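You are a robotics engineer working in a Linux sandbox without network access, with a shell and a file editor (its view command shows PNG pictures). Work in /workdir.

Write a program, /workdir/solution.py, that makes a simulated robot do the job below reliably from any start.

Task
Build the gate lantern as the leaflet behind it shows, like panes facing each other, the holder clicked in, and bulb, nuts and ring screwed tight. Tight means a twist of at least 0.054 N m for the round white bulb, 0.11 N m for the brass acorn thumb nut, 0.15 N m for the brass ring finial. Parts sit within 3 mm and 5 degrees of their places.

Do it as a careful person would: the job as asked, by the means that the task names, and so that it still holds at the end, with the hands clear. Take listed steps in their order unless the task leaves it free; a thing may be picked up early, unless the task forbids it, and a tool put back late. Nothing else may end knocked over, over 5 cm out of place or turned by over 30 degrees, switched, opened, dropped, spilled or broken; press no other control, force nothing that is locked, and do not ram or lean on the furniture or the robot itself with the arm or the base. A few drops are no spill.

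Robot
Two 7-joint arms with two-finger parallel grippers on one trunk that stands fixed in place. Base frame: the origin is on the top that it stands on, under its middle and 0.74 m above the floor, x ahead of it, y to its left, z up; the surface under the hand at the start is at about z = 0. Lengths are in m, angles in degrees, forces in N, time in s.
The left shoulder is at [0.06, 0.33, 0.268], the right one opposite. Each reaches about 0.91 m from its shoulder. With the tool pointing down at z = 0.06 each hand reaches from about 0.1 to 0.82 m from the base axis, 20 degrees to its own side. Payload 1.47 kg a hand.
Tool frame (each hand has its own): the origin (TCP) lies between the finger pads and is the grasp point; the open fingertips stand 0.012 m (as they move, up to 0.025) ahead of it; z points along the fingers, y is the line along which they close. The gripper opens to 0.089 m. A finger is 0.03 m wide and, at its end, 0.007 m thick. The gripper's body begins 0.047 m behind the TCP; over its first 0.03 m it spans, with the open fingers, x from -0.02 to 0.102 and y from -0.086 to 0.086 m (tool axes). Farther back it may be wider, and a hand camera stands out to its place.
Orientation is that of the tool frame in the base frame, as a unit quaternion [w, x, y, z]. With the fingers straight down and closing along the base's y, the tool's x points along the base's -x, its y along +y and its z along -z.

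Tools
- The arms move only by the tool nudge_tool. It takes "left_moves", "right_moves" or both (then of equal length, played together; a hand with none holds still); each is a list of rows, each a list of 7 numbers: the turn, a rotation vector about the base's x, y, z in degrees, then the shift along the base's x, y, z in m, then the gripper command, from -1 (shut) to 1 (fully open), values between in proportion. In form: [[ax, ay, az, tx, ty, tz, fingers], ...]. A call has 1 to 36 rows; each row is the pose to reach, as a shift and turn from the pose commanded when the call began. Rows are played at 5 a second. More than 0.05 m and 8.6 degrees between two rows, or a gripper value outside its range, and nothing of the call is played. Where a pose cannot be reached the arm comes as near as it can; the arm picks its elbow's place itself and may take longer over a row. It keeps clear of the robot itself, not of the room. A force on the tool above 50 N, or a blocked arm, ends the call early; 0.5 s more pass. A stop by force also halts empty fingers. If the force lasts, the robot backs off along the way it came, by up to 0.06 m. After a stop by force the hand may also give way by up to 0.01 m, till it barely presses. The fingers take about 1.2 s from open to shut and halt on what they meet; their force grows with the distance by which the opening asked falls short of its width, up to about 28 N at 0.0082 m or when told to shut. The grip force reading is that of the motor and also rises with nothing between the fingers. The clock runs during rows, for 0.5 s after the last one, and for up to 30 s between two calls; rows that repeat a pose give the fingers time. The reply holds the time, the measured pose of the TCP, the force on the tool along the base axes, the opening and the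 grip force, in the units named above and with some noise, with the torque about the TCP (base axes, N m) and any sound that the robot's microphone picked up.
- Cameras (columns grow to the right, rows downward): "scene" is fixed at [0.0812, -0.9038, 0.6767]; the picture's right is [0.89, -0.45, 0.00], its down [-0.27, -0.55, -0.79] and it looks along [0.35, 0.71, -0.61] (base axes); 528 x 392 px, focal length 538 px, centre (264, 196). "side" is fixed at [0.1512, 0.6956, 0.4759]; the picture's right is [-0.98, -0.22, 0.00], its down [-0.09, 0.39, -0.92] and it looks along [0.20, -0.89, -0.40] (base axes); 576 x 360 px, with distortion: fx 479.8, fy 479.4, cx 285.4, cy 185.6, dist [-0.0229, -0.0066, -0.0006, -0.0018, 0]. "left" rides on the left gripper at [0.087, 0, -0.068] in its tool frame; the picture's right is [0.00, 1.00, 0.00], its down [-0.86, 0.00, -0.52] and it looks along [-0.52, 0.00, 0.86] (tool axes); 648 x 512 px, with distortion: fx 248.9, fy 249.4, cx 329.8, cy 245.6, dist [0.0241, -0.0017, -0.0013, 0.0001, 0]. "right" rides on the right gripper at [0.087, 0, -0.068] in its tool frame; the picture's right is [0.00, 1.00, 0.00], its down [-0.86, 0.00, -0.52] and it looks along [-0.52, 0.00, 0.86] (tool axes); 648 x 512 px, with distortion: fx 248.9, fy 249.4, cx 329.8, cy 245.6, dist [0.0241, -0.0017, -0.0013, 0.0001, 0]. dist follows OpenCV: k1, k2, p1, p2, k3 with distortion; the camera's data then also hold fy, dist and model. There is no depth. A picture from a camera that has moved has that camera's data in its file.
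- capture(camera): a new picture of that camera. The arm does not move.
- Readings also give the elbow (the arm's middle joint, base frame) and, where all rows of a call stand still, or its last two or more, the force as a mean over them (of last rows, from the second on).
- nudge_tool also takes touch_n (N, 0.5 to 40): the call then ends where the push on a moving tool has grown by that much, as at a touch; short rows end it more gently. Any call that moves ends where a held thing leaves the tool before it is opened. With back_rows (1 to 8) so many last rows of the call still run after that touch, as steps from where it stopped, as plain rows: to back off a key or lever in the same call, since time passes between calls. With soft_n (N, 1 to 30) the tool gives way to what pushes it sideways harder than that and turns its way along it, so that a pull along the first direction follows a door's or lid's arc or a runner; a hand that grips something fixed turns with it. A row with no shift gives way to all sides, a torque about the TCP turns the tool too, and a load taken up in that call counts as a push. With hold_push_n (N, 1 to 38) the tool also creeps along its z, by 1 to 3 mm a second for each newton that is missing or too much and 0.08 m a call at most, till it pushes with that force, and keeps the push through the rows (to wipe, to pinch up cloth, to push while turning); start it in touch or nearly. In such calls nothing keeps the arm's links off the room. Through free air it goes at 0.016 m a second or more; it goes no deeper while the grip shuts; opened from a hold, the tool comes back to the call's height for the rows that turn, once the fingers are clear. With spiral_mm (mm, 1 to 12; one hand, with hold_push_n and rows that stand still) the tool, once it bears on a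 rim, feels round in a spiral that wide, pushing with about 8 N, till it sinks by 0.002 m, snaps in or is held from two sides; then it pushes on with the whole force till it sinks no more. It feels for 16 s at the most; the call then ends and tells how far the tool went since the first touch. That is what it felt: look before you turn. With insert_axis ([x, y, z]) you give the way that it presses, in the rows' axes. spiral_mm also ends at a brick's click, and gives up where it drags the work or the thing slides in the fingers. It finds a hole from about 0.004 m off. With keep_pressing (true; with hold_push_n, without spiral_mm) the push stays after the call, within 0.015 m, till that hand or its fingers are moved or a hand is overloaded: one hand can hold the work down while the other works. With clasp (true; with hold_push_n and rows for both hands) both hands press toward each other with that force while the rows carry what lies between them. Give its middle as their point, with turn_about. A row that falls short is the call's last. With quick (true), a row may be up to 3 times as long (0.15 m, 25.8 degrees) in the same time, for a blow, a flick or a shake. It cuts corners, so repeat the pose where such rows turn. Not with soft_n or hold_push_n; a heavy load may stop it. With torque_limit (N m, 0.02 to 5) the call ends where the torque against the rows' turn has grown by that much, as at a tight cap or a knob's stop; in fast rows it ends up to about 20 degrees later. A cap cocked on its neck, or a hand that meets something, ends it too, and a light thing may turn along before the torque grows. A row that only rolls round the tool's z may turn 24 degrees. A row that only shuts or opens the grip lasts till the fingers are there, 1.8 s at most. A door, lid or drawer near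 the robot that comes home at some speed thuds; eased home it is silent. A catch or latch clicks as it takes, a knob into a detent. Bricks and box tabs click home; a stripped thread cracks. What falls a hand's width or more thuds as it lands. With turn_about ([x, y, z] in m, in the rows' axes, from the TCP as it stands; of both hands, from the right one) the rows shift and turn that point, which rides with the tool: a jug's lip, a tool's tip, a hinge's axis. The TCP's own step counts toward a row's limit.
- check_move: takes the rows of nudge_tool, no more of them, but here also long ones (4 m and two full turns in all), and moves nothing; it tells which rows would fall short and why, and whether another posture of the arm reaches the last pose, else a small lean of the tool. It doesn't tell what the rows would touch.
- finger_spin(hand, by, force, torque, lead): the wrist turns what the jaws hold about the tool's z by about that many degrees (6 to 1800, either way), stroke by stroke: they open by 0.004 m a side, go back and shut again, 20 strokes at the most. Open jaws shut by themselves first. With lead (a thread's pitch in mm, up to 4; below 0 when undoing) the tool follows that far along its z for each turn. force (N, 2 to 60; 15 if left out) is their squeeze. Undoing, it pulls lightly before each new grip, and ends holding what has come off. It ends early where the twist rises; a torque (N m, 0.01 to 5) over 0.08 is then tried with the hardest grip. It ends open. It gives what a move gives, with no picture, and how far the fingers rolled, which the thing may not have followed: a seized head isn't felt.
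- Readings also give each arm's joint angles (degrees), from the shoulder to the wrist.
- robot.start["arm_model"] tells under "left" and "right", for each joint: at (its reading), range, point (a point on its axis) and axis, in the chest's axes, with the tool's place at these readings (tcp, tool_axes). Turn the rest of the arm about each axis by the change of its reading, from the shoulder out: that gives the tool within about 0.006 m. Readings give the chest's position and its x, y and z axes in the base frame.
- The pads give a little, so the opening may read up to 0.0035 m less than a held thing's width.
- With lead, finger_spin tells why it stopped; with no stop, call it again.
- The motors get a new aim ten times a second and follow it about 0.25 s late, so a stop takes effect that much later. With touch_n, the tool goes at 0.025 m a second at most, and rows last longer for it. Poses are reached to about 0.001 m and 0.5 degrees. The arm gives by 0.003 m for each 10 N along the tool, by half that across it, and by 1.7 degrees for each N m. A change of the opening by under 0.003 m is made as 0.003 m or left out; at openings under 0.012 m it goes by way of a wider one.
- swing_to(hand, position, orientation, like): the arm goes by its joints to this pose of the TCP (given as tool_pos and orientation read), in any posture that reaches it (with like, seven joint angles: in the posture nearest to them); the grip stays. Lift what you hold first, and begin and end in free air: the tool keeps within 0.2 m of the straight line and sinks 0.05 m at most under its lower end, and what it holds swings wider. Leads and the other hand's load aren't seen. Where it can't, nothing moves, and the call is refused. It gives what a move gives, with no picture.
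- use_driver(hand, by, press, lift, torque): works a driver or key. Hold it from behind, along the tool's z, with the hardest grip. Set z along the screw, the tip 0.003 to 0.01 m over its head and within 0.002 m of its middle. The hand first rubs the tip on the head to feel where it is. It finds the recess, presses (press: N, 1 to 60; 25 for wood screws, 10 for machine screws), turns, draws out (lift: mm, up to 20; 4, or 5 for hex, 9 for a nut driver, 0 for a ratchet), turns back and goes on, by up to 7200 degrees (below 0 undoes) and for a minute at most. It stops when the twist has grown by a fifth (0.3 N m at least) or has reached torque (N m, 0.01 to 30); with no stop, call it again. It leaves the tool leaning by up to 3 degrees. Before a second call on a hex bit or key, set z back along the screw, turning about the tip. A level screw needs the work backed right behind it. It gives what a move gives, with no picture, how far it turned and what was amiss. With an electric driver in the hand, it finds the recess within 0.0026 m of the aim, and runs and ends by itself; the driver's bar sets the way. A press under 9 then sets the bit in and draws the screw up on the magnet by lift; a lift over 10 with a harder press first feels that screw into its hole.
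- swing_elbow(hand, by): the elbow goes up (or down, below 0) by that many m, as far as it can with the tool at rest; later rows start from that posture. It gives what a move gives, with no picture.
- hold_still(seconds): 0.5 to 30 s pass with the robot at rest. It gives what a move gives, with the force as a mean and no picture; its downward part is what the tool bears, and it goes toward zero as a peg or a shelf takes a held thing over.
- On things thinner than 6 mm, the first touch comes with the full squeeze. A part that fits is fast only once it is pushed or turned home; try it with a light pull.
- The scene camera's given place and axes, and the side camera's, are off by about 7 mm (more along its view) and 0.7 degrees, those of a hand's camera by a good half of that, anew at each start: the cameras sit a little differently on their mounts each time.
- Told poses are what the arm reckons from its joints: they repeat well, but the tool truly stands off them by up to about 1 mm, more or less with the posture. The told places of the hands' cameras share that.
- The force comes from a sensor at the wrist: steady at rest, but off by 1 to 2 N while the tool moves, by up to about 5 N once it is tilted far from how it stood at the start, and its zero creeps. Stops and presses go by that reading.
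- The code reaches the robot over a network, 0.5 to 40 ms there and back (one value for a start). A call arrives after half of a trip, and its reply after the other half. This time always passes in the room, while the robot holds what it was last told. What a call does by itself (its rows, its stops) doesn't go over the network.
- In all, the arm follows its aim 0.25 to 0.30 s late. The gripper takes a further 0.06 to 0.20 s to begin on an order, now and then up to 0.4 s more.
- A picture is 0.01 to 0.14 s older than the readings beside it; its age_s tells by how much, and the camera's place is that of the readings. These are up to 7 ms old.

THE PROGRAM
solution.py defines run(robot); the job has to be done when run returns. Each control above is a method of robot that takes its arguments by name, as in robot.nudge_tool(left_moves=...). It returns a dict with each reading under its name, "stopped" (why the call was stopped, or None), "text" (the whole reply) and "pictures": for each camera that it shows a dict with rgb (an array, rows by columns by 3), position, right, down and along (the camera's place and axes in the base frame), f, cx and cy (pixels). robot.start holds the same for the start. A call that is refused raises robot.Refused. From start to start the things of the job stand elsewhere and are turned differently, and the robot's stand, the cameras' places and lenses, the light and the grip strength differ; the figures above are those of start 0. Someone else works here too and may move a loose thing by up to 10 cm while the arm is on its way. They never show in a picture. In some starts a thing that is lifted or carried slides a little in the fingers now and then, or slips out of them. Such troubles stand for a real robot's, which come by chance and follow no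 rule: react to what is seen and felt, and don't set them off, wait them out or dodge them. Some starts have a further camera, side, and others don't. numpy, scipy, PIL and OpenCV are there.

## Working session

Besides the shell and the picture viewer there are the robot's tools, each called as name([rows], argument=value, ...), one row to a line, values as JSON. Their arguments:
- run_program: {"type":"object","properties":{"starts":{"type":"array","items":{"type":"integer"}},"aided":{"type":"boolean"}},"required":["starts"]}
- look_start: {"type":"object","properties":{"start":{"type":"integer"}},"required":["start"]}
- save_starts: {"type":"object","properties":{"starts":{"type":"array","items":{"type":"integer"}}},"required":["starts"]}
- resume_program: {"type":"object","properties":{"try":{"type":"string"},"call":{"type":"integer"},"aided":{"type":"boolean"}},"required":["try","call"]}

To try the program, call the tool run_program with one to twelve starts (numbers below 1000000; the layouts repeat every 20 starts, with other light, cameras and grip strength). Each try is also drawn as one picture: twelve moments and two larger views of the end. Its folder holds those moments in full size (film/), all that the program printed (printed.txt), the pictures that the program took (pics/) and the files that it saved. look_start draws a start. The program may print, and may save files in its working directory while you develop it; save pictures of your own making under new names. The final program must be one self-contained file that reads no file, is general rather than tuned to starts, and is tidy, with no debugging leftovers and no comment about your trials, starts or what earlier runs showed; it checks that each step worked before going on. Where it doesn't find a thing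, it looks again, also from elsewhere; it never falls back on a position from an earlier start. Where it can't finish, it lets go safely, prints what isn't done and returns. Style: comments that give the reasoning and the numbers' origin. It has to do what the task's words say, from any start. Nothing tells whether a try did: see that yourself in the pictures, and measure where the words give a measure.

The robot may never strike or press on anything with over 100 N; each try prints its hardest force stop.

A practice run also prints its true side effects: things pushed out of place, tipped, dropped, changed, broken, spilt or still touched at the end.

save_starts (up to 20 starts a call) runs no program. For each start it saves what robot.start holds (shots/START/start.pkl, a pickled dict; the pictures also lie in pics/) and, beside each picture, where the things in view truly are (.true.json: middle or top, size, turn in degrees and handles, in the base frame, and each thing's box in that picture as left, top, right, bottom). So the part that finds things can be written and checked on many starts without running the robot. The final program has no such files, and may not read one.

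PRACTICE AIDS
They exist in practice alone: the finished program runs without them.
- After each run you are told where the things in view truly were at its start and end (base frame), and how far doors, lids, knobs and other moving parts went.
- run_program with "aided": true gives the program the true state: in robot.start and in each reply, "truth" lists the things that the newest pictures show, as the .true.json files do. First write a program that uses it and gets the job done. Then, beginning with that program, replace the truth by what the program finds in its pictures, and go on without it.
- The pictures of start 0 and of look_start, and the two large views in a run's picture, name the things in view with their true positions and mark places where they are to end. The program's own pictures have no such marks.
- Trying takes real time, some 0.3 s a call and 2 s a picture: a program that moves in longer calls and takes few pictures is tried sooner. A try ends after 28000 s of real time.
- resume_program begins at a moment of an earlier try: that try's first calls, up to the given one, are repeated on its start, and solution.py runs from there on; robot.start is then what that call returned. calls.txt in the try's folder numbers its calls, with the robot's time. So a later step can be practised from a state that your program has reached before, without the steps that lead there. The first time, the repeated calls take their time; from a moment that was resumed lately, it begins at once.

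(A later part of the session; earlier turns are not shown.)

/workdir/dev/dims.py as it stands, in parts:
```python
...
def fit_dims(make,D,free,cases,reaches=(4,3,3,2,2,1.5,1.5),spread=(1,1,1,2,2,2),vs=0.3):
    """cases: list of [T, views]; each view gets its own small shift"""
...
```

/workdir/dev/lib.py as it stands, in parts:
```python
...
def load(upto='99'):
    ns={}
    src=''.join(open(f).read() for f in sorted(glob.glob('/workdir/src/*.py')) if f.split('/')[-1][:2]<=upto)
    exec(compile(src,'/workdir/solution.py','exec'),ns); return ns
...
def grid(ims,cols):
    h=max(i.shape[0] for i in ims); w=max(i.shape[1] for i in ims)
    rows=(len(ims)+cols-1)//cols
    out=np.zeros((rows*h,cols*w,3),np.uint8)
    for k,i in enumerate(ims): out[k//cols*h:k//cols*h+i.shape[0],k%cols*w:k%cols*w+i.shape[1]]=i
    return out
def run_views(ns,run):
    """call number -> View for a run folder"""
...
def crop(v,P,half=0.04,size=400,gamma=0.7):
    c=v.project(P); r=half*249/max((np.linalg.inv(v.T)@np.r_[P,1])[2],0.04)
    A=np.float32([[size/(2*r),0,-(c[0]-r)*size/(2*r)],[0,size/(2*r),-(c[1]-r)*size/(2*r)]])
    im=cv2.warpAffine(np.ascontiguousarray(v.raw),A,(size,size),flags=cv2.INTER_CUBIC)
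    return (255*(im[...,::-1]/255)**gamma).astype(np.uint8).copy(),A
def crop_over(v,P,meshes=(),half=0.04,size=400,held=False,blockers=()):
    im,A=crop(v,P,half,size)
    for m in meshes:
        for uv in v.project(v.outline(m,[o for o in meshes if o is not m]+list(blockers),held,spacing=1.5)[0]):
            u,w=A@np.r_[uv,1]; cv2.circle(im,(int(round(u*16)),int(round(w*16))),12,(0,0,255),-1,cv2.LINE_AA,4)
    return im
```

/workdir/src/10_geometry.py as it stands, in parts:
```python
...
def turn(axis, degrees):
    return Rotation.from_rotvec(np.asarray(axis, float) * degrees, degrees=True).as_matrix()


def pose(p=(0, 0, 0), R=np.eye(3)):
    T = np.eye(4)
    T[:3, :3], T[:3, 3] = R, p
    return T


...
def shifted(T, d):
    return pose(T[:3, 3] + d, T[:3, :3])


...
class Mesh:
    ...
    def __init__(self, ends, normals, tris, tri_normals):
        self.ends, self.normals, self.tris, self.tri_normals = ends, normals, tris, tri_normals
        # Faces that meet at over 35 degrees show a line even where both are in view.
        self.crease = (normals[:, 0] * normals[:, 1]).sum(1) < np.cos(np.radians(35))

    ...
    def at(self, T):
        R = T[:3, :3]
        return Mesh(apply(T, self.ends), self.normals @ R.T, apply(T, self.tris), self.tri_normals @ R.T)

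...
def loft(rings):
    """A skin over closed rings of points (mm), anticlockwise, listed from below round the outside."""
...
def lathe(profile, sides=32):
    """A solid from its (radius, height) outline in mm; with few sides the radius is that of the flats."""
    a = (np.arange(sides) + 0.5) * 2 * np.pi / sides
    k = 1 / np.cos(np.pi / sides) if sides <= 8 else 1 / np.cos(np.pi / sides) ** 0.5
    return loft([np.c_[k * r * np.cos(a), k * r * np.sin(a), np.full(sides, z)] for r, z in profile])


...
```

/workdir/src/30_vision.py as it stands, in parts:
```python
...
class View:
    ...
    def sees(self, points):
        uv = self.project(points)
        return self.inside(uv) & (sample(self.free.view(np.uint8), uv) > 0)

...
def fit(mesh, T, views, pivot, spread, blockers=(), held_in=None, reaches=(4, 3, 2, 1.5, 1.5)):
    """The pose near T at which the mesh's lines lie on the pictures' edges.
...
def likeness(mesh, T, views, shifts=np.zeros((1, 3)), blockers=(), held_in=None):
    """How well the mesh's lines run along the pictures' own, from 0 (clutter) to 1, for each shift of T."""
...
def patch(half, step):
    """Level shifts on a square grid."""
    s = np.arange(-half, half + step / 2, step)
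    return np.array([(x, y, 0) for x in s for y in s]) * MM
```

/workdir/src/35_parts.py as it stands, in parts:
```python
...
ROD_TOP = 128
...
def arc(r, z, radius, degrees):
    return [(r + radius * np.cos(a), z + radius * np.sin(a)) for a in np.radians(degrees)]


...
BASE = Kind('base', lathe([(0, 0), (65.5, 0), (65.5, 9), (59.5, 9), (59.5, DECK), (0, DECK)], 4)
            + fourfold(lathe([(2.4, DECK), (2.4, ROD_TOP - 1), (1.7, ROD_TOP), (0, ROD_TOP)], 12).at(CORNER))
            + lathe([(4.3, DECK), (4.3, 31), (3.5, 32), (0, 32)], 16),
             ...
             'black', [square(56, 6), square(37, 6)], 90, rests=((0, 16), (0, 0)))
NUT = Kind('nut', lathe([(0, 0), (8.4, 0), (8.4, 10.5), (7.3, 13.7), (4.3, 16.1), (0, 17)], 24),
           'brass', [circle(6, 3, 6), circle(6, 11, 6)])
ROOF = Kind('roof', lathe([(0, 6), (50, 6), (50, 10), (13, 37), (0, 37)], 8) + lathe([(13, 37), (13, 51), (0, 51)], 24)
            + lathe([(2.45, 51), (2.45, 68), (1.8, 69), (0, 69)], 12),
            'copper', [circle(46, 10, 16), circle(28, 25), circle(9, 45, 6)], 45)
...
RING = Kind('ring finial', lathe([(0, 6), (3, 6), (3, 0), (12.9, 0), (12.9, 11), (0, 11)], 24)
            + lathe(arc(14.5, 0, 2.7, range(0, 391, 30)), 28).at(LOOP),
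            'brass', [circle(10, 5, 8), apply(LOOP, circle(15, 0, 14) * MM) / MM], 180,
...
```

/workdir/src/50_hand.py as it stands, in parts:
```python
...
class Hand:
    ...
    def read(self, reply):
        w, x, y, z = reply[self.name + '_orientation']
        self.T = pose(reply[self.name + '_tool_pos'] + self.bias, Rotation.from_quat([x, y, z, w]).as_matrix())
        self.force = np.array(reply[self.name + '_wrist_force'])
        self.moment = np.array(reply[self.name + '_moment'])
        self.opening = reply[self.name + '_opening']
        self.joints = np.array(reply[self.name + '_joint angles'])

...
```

View /workdir/v/a.png

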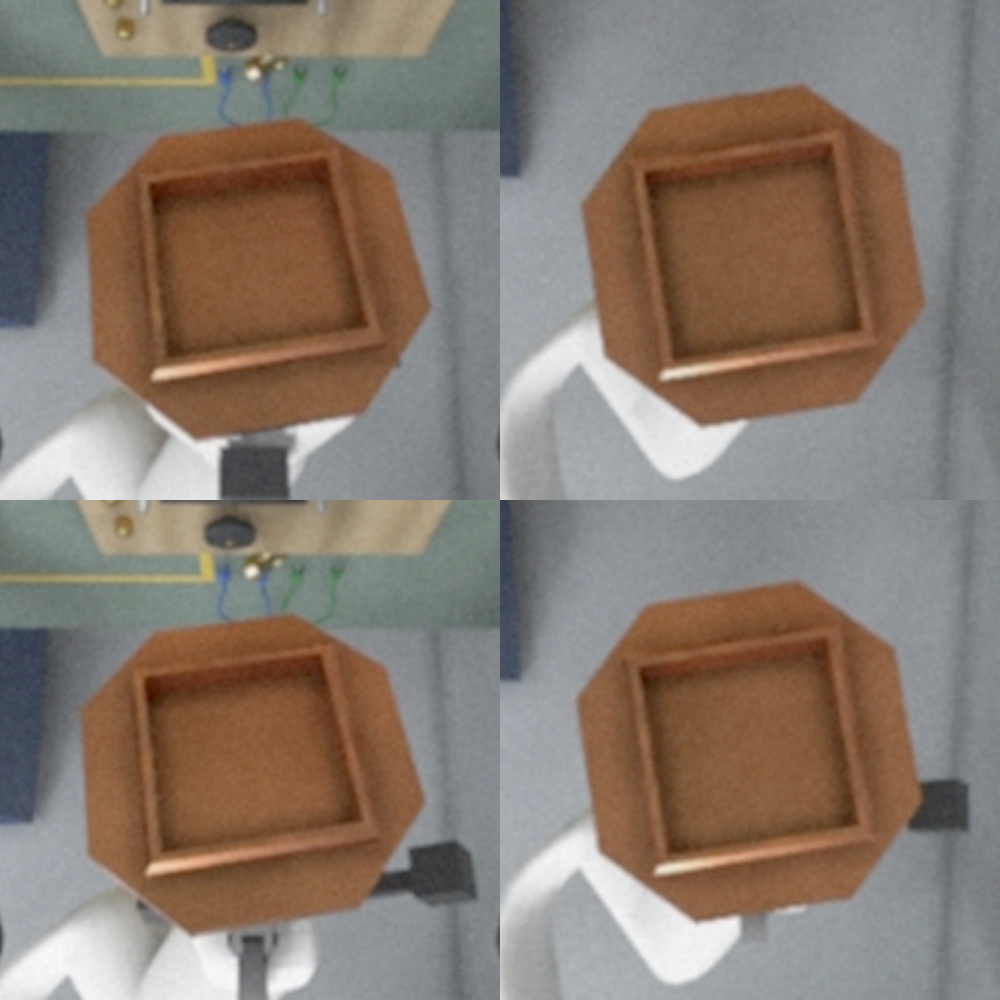

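```bash
cd /workdir/dev; cat dims.py; cat > t16.py <<'EOF'
from lib import *
ns=load(); globals().update(ns)
V=run_views(ns,'019_start9'); V8=run_views(ns,'008_start9'); V18=run_views(ns,'018_start9')
P=np.array([0.47,-0.22,0.035])
vs=[V[41]]+sorted([v for v in V8.values() if v.sees(P[None])[0]],key=lambda v:np.linalg.norm(v.eye-P))[:7]
ims=[crop(v,P,0.07,380)[0] for v in vs]+[crop(V[46],P+[0,0,0.03],0.06,380)[0]]
cv2.imwrite('../v/a.png',grid(ims,3))
EOF
python3 t16.py
```

```text
from lib import *
globals().update(load('40'))
def outline_e(self,mesh,blockers=(),held=False,spacing=2.0):
    a, b = mesh.ends[:, 0], mesh.ends[:, 1]
    facing = np.einsum('ijk,ik->ij', mesh.normals, self.eye - (a + b) / 2) > 0
    drawn = np.flatnonzero((facing[:, 0] != facing[:, 1]) | (facing[:, 0] & mesh.crease))
    length = np.minimum(np.linalg.norm(self.project(a[drawn]) - self.project(b[drawn]), axis=1), 600) / spacing
    ends = np.cumsum(length); marks = np.arange(0.5, ends[-1], 1.0); k = np.searchsorted(ends, marks)
    edge, t = drawn[k], 1 - (ends[k] - marks) / length[k]
    points = a[edge] + t[:, None] * (b - a)[edge]
    keep = self.inside(self.project(points)) if held else self.sees(points)
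    for solid in (mesh, *blockers,*([gripper_mesh(self.opening).at(self.tool)] if held else [])): keep[keep] = ~self.hidden(points[keep], solid)
    return points[keep], unit(b - a)[edge[keep]], edge[keep], t[keep]
def fit_dims(make,D,free,cases,reaches=(4,3,3,2,2,1.5,1.5),spread=(1,1,1,2,2,2),vs=0.3):
    """cases: list of [T, views]; each view gets its own small shift"""
    nv=sum(len(c[1]) for c in cases); N=len(free)+6*len(cases)+3*nv; tot=np.zeros(N)
    sig=np.r_[np.full(len(free),3.),np.tile(spread,len(cases)),np.full(3*nv,vs)]
    for reach in reaches:
        m=make(D); dm=[(make({**D,k:D[k]+0.002}).ends-m.ends)/0.002 for k in free]
        A=np.diag(sig**-2.); b=-tot/sig**2; vi=len(free)+6*len(cases); res=[]
        for ci,(T,views) in enumerate(cases):
            for v in views:
                P,dr,e,t=outline_e(v,m.at(shifted(T,tot[vi:vi+3]*MM)),held=getattr(v,'held',False))
                if len(P)>4:
                    uv,n,rate=v.across(P,dr); off,st=v.edges_near(uv,n,reach); rate=np.einsum('nij,nj->ni',rate,n)
                    w=(ramp(st,3,28)/(1+(4*off/reach)**2)/0.6)**2; J=np.zeros((len(P),N))
                    for i,d in enumerate(dm): J[:,i]=((d[e,0]*(1-t[:,None])+d[e,1]*t[:,None])@T[:3,:3].T*rate).sum(1)
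                    c=len(free)+6*ci; J[:,c:c+6]=np.c_[rate*MM,np.radians(np.cross(P-T[:3,3],rate))]; J[:,vi:vi+3]=rate*MM
                    A+=J.T@(J*w[:,None]); b+=J.T@(w*off); res.append(np.abs(off[st>15]))
                vi+=3
        x=np.linalg.solve(A,b); tot+=x
        for i,k in enumerate(free): D[k]+=x[i]
        for ci,c in enumerate(cases): c[0]=moved(c[0],x[len(free)+6*ci:][:6],pose(c[0][:3,3]))
    print({k:round(float(v),2) for k,v in D.items()},'res',np.median(np.concatenate(res)).round(2))
    return D
```

View /workdir/v/a.png

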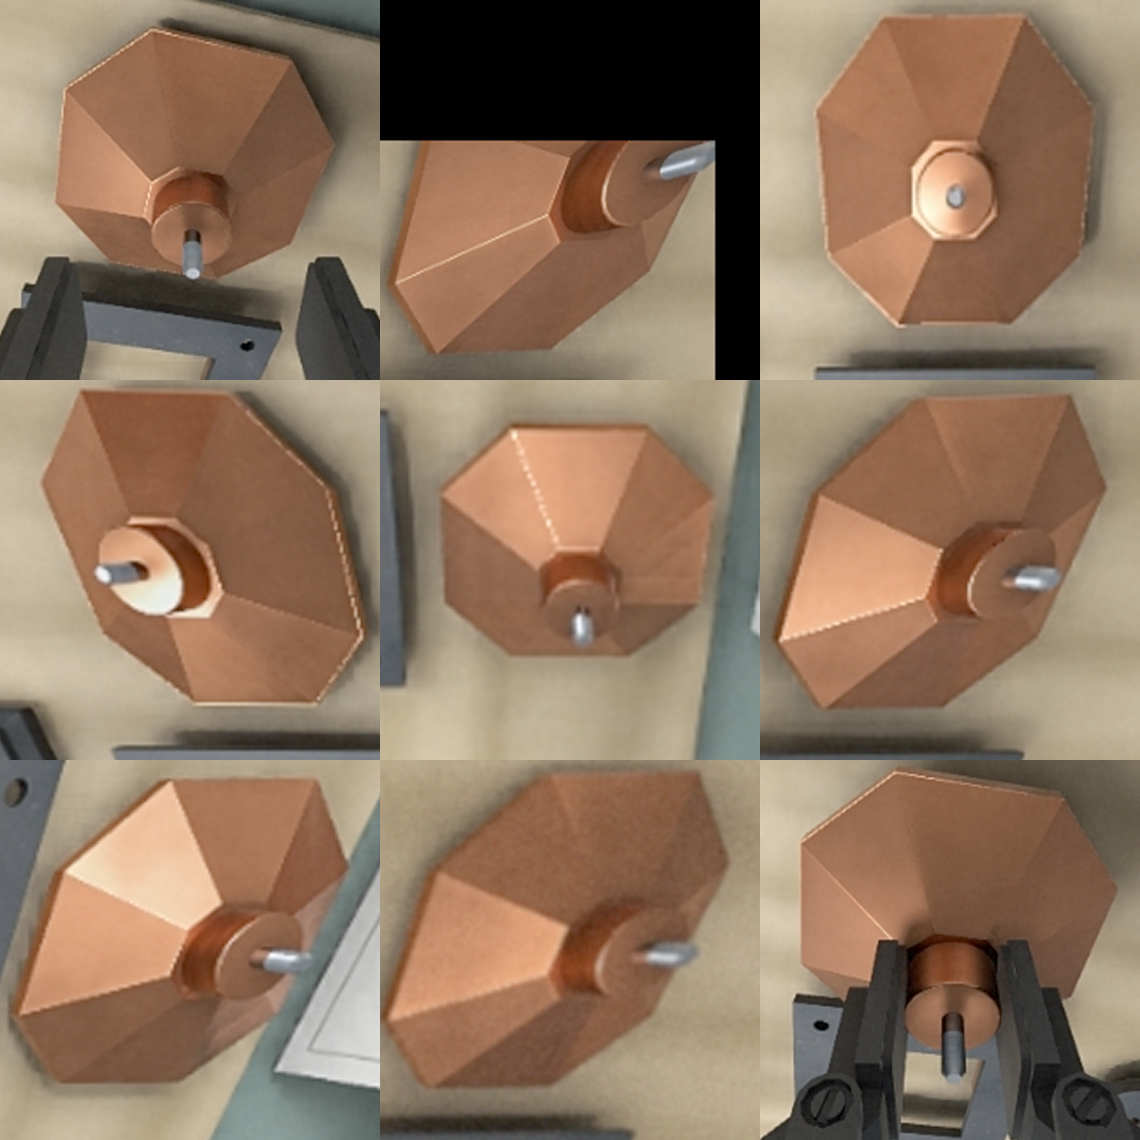

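```bash
cd /workdir/dev; cat > t16.py <<'EOF'
from dims import *
ns=load(); globals().update(ns)
for s in range(20):
    seen={}
    for f in glob.glob(f'../shots/{s}/pics/*.true.json'):
        d=json.load(open(f))
        for t in (d if isinstance(d,list) else d['things']): seen[t['name']]=t
    print(s,[(n.split()[-1],t['yaw']) for n,t in seen.items() if n.split()[-1] in ('roof','frame','base','board')],end='; ')
print()
V=run_views(ns,'019_start9'); V8=run_views(ns,'008_start9')
P=np.array([0.47,-0.22,0.035])
vs=[V[41]]+sorted([v for v in V8.values() if v.sees(P[None])[0]],key=lambda v:np.linalg.norm(v.eye-P))[:7]
def make(D):
    g=lambda *k:[D[x] for x in k]
    return (lathe([(D['si'],D['b0']),(D['si'],0),(D['so']-D['ch'],0),(D['so'],D['cz']),(D['so'],D['b0'])],4)+lathe([(0,D['b0']),(D['R'],D['b0']),(D['R'],D['b1']),(D['r'],D['p']),(0,D['p'])],8)
      +lathe([(D['n'],D['p']),(D['n'],D['nt']),(0,D['nt'])],24)+lathe([(D['s'],D['nt']),(D['s'],D['st']-1),(1.8,D['st']),(0,D['st'])],12))
D=dict(si=29.5,so=33,ch=2,cz=2,b0=9,b1=13,R=50,r=15,p=40,n=13,nt=52,s=2.45,st=69)
T0=pose([0.47,-0.22,0.012])
fit_dims(make,D,['b0','b1','R','r','p','n','nt','s','st'],[[T0,vs]],spread=(1,1,0.01,0.01,0.01,0.5),vs=0.3)
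T1=pose([0.36,0.0256,0.2825],np.array([[0,1,0],[-.2558,0,-.9667],[-.9667,0,.2558]]))
T2=pose([0.3597,0.0261,0.2825],np.array([[1,0,0],[0,.258,-.9661],[0,.9661,.258]]))
cases=[]
for T,vv in ((T1,[V[50],V[52]]),(T2,[V[56],V[58]])):
    best=max(((likeness(make(D),T@pose(R=turn(Z,a)),vv,patch(3,1)).max(),a) for a in range(-10,11,1)));print(best)
    cases.append([fit(make(D),T@pose(R=turn(Z,best[1])),vv,T,(3,3,3,2,2,3)),vv])
cases.append([T0,vs])
fit_dims(make,D,['si','so','ch','cz','b0','b1','R','r','p','n','nt'],cases,spread=(1,1,0.3,1,1,1),vs=0.3)
print(cases[2][0].round(4))
ims=[crop_over(V[52],np.array([0.36,0.02,0.285]),[make(D).at(cases[0][0])],0.06,560),crop_over(V[56],np.array([0.36,0.02,0.285]),[make(D).at(cases[1][0])],0.06,560)]+[crop_over(v,P,[make(D).at(cases[2][0])],0.06,560) for v in (vs[0],vs[5])]
cv2.imwrite('../v/a.png',grid(ims,2))
EOF
python3 t16.py
```

```text
0 [('frame', -90.0), ('roof', -96.0)]; 1 [('frame', -90.0), ('roof', -90.0)]; 2 [('frame', -90.0), ('roof', -90.0)]; 3 [('frame', -90.0), ('roof', -90.0)]; 4 [('frame', -90.0), ('roof', -90.0)]; 5 [('frame', -90.0), ('roof', -90.0)]; 6 [('frame', -90.0), ('roof', -90.0)]; 7 [('frame', -90.0), ('roof', -90.0)]; 8 [('frame', -90.0), ('roof', -90.0)]; 9 [('frame', -90.0), ('roof', -90.0)]; 10 [('frame', -90.0), ('roof', -90.0)]; 11 [('frame', -90.0), ('roof', -90.0)]; 12 [('frame', -90.0), ('roof', -90.0)]; 13 [('frame', -90.0), ('roof', -90.0)]; 14 [('frame', -90.0), ('roof', -90.0)]; 15 [('frame', -90.0), ('roof', -90.0)]; 16 [('frame', -90.0), ('roof', 95.0)]; 17 [('frame', -90.0), ('roof', -90.0)]; 18 [('frame', -90.0), ('roof', -90.0)]; 19 [('frame', -90.0), ('roof', -90.0)]; 
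{'si': 29.5, 'so': 33.0, 'ch': 2.0, 'cz': 2.0, 'b0': 7.81, 'b1': 12.73, 'R': 49.92, 'r': 15.0, 'p': 40.0, 'n': 12.92, 'nt': 51.75, 's': 2.41, 'st': 68.45} res 0.51
(np.float64(0.4666696175714342), -7)
(np.float64(0.6010631149942814), -8)
{'si': 29.87, 'so': 32.66, 'ch': 2.24, 'cz': 1.65, 'b0': 7.15, 'b1': 12.6, 'R': 49.89, 'r': 14.76, 'p': 37.14, 'n': 12.91, 'nt': 51.38, 's': 2.41, 'st': 68.45} res 0.48
[[ 1.000e+00  7.200e-03  6.000e-04  4.703e-01]
 [-7.200e-03  1.000e+00 -2.500e-03 -2.201e-01]
 [-6.000e-04  2.500e-03  1.000e+00  1.210e-02]
 [ 0.000e+00  0.000e+00  0.000e+00  1.000e+00]]
```

View /workdir/v/a.png

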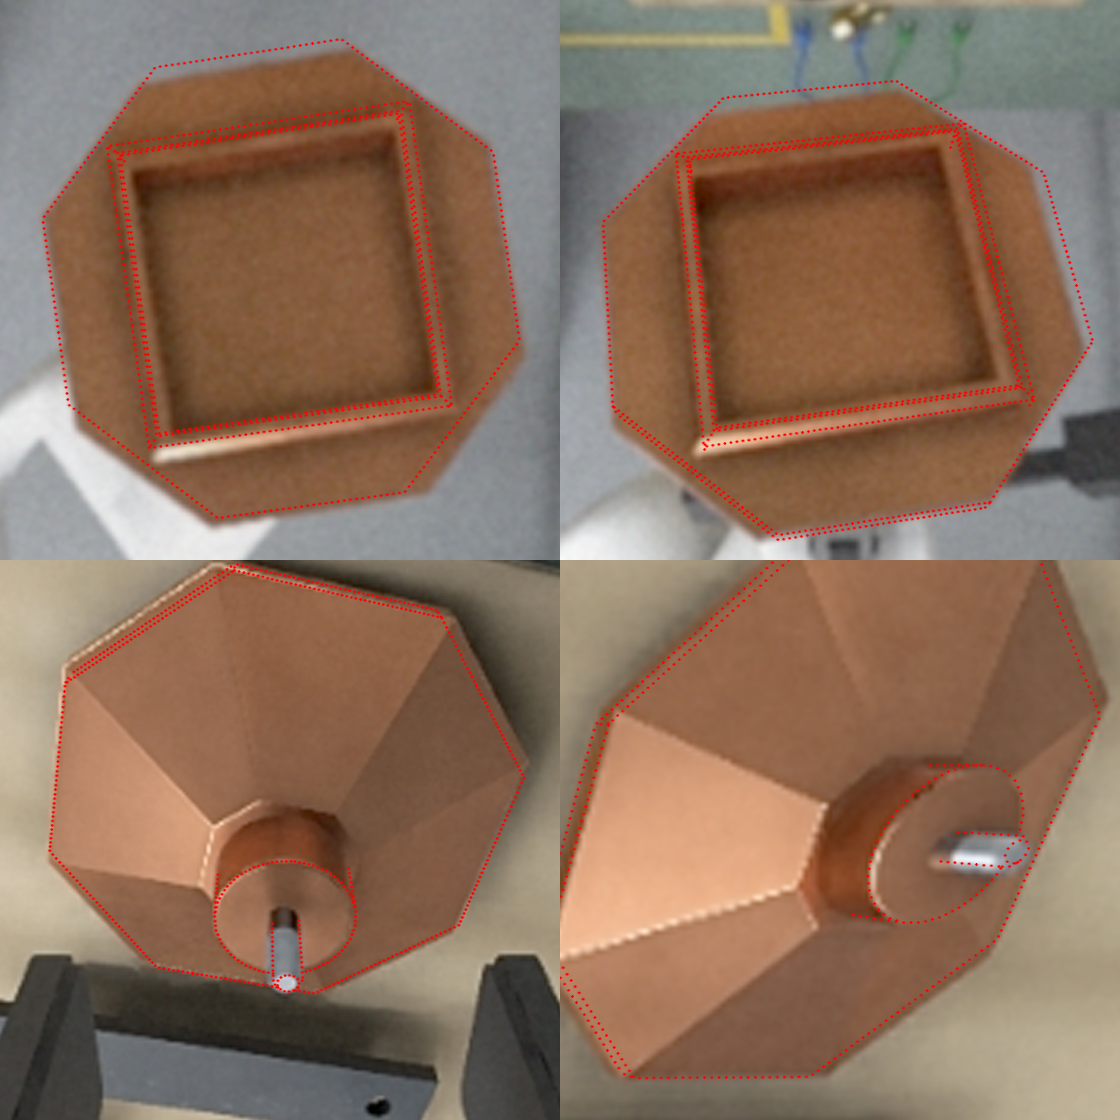

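```bash
cd /workdir; python3 - <<'EOF'
s=open('src/10_geometry.py').read()
s=s.replace("meet at over 35 degrees","meet at over 23 degrees").replace("np.cos(np.radians(35))","np.cos(np.radians(23))")
open('src/10_geometry.py','w').write(s)
s=open('src/35_parts.py').read()
s=s.replace("(1.7, ROD_TOP), (0, ROD_TOP)], 12)","(1.7, ROD_TOP), (0, ROD_TOP)], 16)").replace("(1.8, 69), (0, 69)], 12)","(1.8, 69), (0, 69)], 16)")
s=s.replace("lathe([(0, 0), (8.4, 0), (8.4, 10.5), (7.3, 13.7), (4.3, 16.1), (0, 17)], 24)","lathe([(0, 0), (8.4, 0), (8.4, 10.5), (7.9, 12.5), (6.7, 14.3), (4.8, 15.8), (2.5, 16.7), (0, 17)], 24)")
s=s.replace("arc(14.5, 0, 2.7, range(0, 391, 30))","arc(14.5, 0, 2.7, np.arange(0, 383, 22.5))")
open('src/35_parts.py','w').write(s)
EOF
cd dev; cat > t16.py <<'EOF'
from dims import *
ns=load(); globals().update(ns)
V=run_views(ns,'019_start9'); V8=run_views(ns,'008_start9')
P=np.array([0.47,-0.22,0.035])
vs=[V[41]]+sorted([v for v in V8.values() if v.sees(P[None])[0]],key=lambda v:np.linalg.norm(v.eye-P))[:9]
def make(D):
    return (lathe([(0,D['b0']),(D['si'],D['b0']),(D['si'],0),(D['so']-D['ch'],0),(D['so'],D['cz']),(D['so'],D['b0'])],4)+lathe([(0,D['b0']),(D['R'],D['b0']),(D['R'],D['b1']),(D['r'],D['p']),(0,D['p'])],8)
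      +lathe([(D['n'],D['p']),(D['n'],D['nt']),(0,D['nt'])],24)+lathe([(D['s'],D['nt']),(D['s'],D['st']-1),(1.8,D['st']),(0,D['st'])],16))
T0=pose([0.47,-0.22,0.012]); res=[]
for b0,b1,p in ((6,9,37),(7,12,38),(9,13,40),(11,15,40),(5,8,36)):
    D=dict(si=28.5,so=33,ch=2,cz=2,b0=b0,b1=b1,R=50,r=15,p=p,n=13,nt=52,s=2.45,st=69); c=[[T0,vs]]
    fit_dims(make,D,['b0','b1','R','r','p','n','nt','s','st'],c,spread=(1,1,0.01,0.01,0.01,0.5),vs=0.5); l=likeness(make(D),c[0][0],vs)[0]; print(l,c[0][0][:3,3]); res.append((l,D,c[0][0]))
l,D,T0=max(res,key=lambda r:r[0])
T1=pose([0.36,0.0256,0.2825],np.array([[0,1,0],[-.2558,0,-.9667],[-.9667,0,.2558]]))
T2=pose([0.3597,0.0261,0.2825],np.array([[1,0,0],[0,.258,-.9661],[0,.9661,.258]]))
cases=[]
for T,v in ((T1,V[50]),(T1,V[52]),(T2,V[56]),(T2,V[58])):
    sh=patch(5,1)@T[:3,:3].T; T=T@pose(R=turn(Z,-7.5)); T=shifted(T,sh[likeness(make(D),T,[v],sh).argmax()])
    cases.append([fit(make(D),T,[v],T,(3,3,2,1,1,2),reaches=(6,5,4,3,2)),[v]])
fit_dims(make,D,['si','so','ch','cz'],cases,spread=(1,1,1,1,1,1),vs=0.1,reaches=(6,5,4,3,2,2))
ims=[crop_over(V[52],np.array([0.36,0.02,0.285]),[make(D).at(cases[1][0])],0.06,560),crop_over(V[56],np.array([0.36,0.02,0.285]),[make(D).at(cases[2][0])],0.06,560)]+[crop_over(v,P,[make(D).at(T0)],0.06,560) for v in (vs[0],vs[5])]
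cv2.imwrite('../v/a.png',grid(ims,2))
EOF
python3 t16.py
```

```text
{'si': 28.5, 'so': 33.0, 'ch': 2.0, 'cz': 2.0, 'b0': 9.2, 'b1': 9.08, 'R': 50.48, 'r': 14.56, 'p': 36.65, 'n': 12.98, 'nt': 51.92, 's': 2.4, 'st': 68.37} res 0.42
0.43050851776775156 [ 0.47018124 -0.22016011  0.01200002]
{'si': 28.5, 'so': 33.0, 'ch': 2.0, 'cz': 2.0, 'b0': 7.77, 'b1': 12.5, 'R': 50.06, 'r': 14.83, 'p': 36.88, 'n': 12.99, 'nt': 51.72, 's': 2.29, 'st': 68.51} res 0.63
0.45992142942612785 [ 0.4703125  -0.22010497  0.01199999]
{'si': 28.5, 'so': 33.0, 'ch': 2.0, 'cz': 2.0, 'b0': 7.84, 'b1': 12.74, 'R': 49.94, 'r': 14.93, 'p': 38.68, 'n': 12.89, 'nt': 51.69, 's': 2.26, 'st': 68.6} res 0.69
0.4585511735340703 [ 0.47031167 -0.22015629  0.01199996]
{'si': 28.5, 'so': 33.0, 'ch': 2.0, 'cz': 2.0, 'b0': 9.02, 'b1': 14.72, 'R': 50.27, 'r': 14.73, 'p': 39.04, 'n': 12.72, 'nt': 51.51, 's': 2.58, 'st': 68.74} res 0.6
0.45290990924537977 [ 0.47024095 -0.22019656  0.01199996]
{'si': 28.5, 'so': 33.0, 'ch': 2.0, 'cz': 2.0, 'b0': 8.88, 'b1': 8.84, 'R': 50.48, 'r': 14.77, 'p': 35.7, 'n': 12.88, 'nt': 51.96, 's': 2.41, 'st': 69.06} res 0.39
0.42481012880533514 [ 0.47028796 -0.22024844  0.01200005]
{'si': 27.83, 'so': 30.72, 'ch': 0.49, 'cz': 1.81, 'b0': 7.77, 'b1': 12.5, 'R': 50.06, 'r': 14.83, 'p': 36.88, 'n': 12.99, 'nt': 51.72, 's': 2.29, 'st': 68.51} res 0.49
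```

View /workdir/v/a.png

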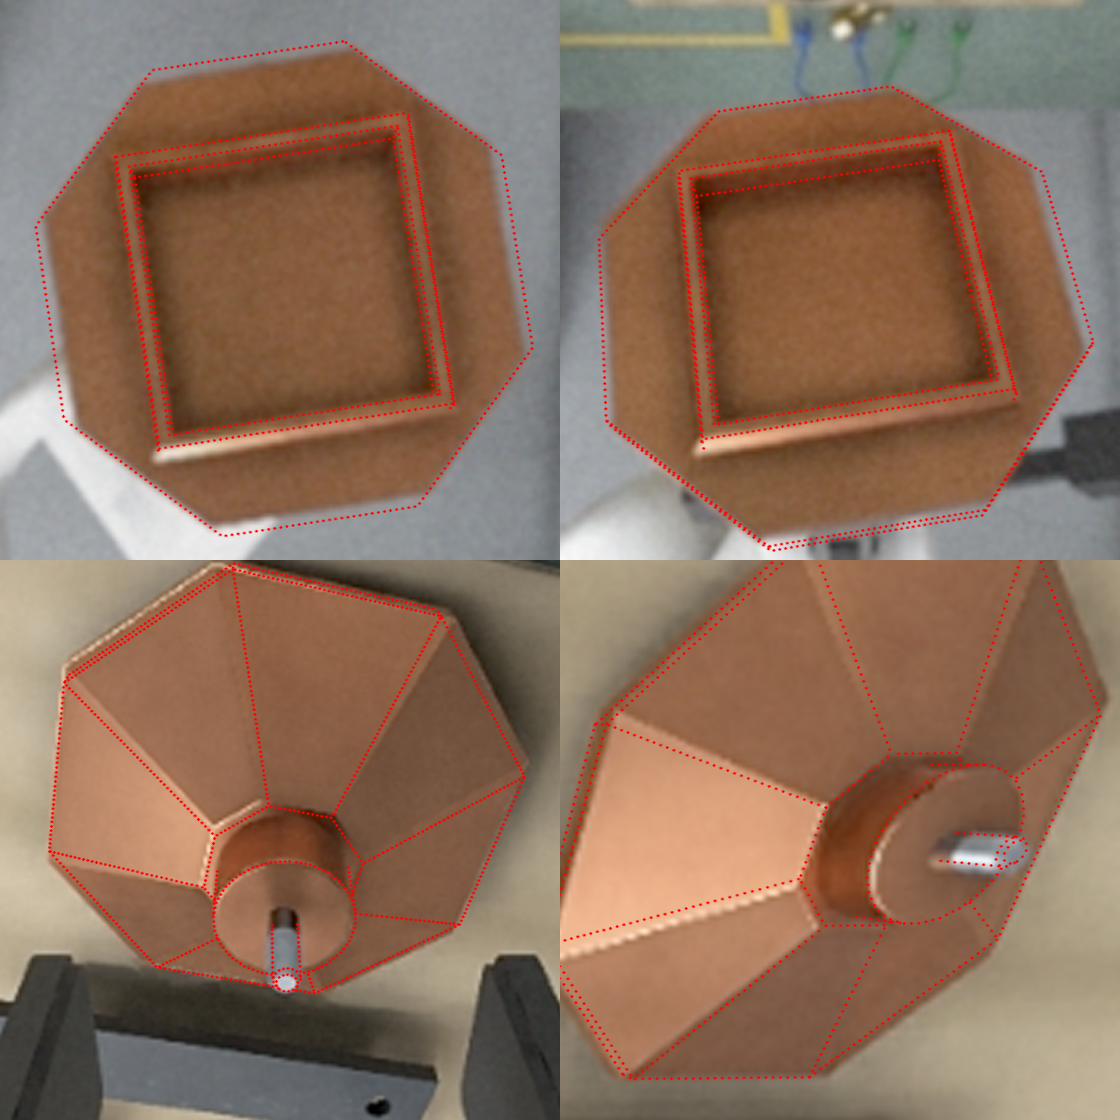

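```bash
cd /workdir/dev; python3 - <<'EOF'
s=open('t16.py').read()
s=s.replace("((6,9,37),(7,12,38),(9,13,40),(11,15,40),(5,8,36))","((5.5,9,36),)").replace("['b0','b1','R','r','p','n','nt','s','st']","['b1','R','r','p','n','nt','s','st']").replace("fit_dims(make,D,['si','so','ch','cz'],cases","fit_dims(make,D,['si','so','ch','b0'],cases").replace("si=28.5,so=33,ch=2,cz=2","si=28.5,so=33,ch=2,cz=2.5")
s=s.replace(",560)",",450)")
open('t16.py','w').write(s)
EOF
python3 t16.py
```

```text
{'si': 28.5, 'so': 33.0, 'ch': 2.0, 'cz': 2.5, 'b0': 5.5, 'b1': 8.6, 'R': 50.43, 'r': 14.82, 'p': 35.21, 'n': 12.89, 'nt': 51.65, 's': 2.45, 'st': 68.41} res 0.52
0.440398734114355 [ 0.47024883 -0.22028225  0.01200046]
{'si': 28.31, 'so': 32.73, 'ch': 1.99, 'cz': 2.5, 'b0': 3.29, 'b1': 8.6, 'R': 50.43, 'r': 14.82, 'p': 35.21, 'n': 12.89, 'nt': 51.65, 's': 2.45, 'st': 68.41} res 0.32
```

View /workdir/v/a.png

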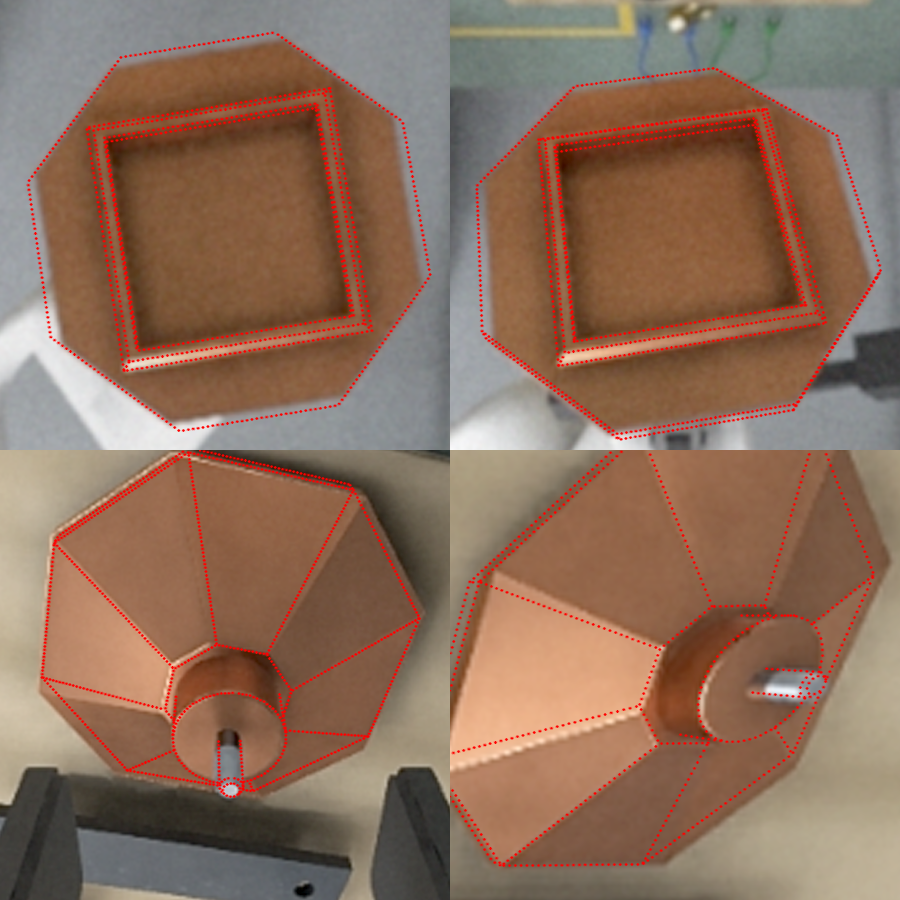

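```bash
cd /workdir/dev; cat > t17.py <<'EOF'
from dims import *
ns=load(); globals().update(ns)
V=run_views(ns,'019_start9'); V8=run_views(ns,'008_start9')
P=np.array([0.47,-0.22,0.035]); T0=pose([0.47,-0.22,0.012])
vs=[V[41]]+sorted([v for v in V8.values() if v.sees(P[None])[0]],key=lambda v:np.linalg.norm(v.eye-P))[:9]
sh=patch(1,0.5)
for R in (48,49,50,51,52):
    row=[]
    for b1 in range(8,20):
        m=lathe([(R,b1-0.01),(R,b1),(15,38),(0,38)],8)
        row.append(np.mean([likeness(m,T0,[v],sh).max() for v in vs]))
    print(R,np.round(row,2))
v=V[41]; im,A=crop(v,P,0.06,1000); cv2.imwrite('../v/a.png',im); print(v.eye, A)
EOF
python3 t17.py
```

```text
48 [0.3  0.31 0.31 0.32 0.33 0.34 0.35 0.36 0.36 0.37 0.43 0.41]
49 [0.33 0.34 0.36 0.36 0.37 0.38 0.4  0.42 0.42 0.41 0.47 0.45]
50 [0.37 0.38 0.39 0.4  0.42 0.43 0.44 0.44 0.44 0.53 0.48 0.46]
51 [0.39 0.41 0.42 0.44 0.45 0.45 0.45 0.44 0.42 0.5  0.47 0.44]
52 [0.4  0.42 0.44 0.44 0.44 0.43 0.42 0.4  0.5  0.47 0.43 0.4 ]
[ 0.5549662  -0.19791834  0.17868393] [[    5.634299     0.       -1380.4713  ]
 [    0.           5.634299  -877.55304 ]]
```

```bash
cd /workdir/dev; cat > t17.py <<'EOF'
from dims import *
ns=load(); globals().update(ns)
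V=run_views(ns,'019_start9'); V8=run_views(ns,'008_start9')
P=np.array([0.47,-0.22,0.035]); T0=pose([0.47,-0.22,0.012])
vs=[V[41]]+sorted([v for v in V8.values() if v.sees(P[None])[0]],key=lambda v:np.linalg.norm(v.eye-P))[:9]
def octa(a,c,z): return np.array([turn(Z,k)@(a,s*c,z) for k in (0,90,180,270) for s in (-1,1)])
def make(D):
    m=loft([octa(0,0,D['b0']),octa(D['a'],D['c'],D['b0']),octa(D['a'],D['c'],D['b1']),octa(D['pa'],D['pc'],D['p']),octa(0,0,D['p'])])
    return m+lathe([(12.9,36),(12.9,51.8),(0,51.8)],24)+lathe([(2.45,51.8),(2.45,67.6),(1.8,68.6),(0,68.6)],16)
best=[]
for b1 in (9,11,13):
  for c in (19,20.7,22.5,24):
    D=dict(a=50,c=c,b0=b1-4,b1=b1,pa=15,pc=15*c/50,p=37); cs=[[T0,vs]]
    fit_dims(make,D,['a','c','b1','pa','pc','p'],cs,spread=(1,1,0.01,0.01,0.01,0.5),vs=0.5); l=likeness(make(D),cs[0][0],vs)[0]; print('   ',l.round(3)); best.append((l,D,cs[0][0]))
l,D,T=max(best,key=lambda r:r[0])
cv2.imwrite('../v/a.png',grid([crop_over(v,P,[make(D).at(T)],0.06,450) for v in (vs[0],vs[2],vs[4],vs[5])],2))
EOF
python3 t17.py
```

```text
{'a': 50.38, 'c': 20.63, 'b0': 5.0, 'b1': 8.53, 'pa': 14.65, 'pc': 7.02, 'p': 36.47} res 0.51
    0.453
{'a': 49.94, 'c': 22.55, 'b0': 5.0, 'b1': 11.01, 'pa': 14.75, 'pc': 7.06, 'p': 36.42} res 0.55
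    0.545
{'a': 49.69, 'c': 23.59, 'b0': 5.0, 'b1': 12.45, 'pa': 14.79, 'pc': 7.01, 'p': 36.2} res 0.26
    0.586
{'a': 49.68, 'c': 23.69, 'b0': 5.0, 'b1': 12.51, 'pa': 14.8, 'pc': 7.05, 'p': 36.14} res 0.25
    0.588
{'a': 49.63, 'c': 21.76, 'b0': 7.0, 'b1': 12.73, 'pa': 14.56, 'pc': 7.12, 'p': 36.16} res 0.52
    0.526
{'a': 49.64, 'c': 23.63, 'b0': 7.0, 'b1': 12.71, 'pa': 14.73, 'pc': 6.91, 'p': 36.31} res 0.26
    0.591
{'a': 49.59, 'c': 23.78, 'b0': 7.0, 'b1': 12.91, 'pa': 14.74, 'pc': 6.88, 'p': 36.46} res 0.22
    0.591
{'a': 49.6, 'c': 23.75, 'b0': 7.0, 'b1': 13.02, 'pa': 14.76, 'pc': 6.96, 'p': 36.58} res 0.23
    0.589
{'a': 49.57, 'c': 22.58, 'b0': 9.0, 'b1': 12.88, 'pa': 14.68, 'pc': 7.08, 'p': 36.24} res 0.47
    0.567
{'a': 49.57, 'c': 23.59, 'b0': 9.0, 'b1': 12.74, 'pa': 14.74, 'pc': 6.95, 'p': 36.18} res 0.3
    0.593
{'a': 49.56, 'c': 23.79, 'b0': 9.0, 'b1': 12.8, 'pa': 14.76, 'pc': 6.91, 'p': 36.31} res 0.25
    0.593
{'a': 49.56, 'c': 23.83, 'b0': 9.0, 'b1': 12.86, 'pa': 14.78, 'pc': 6.91, 'p': 36.35} res 0.26
    0.592
```

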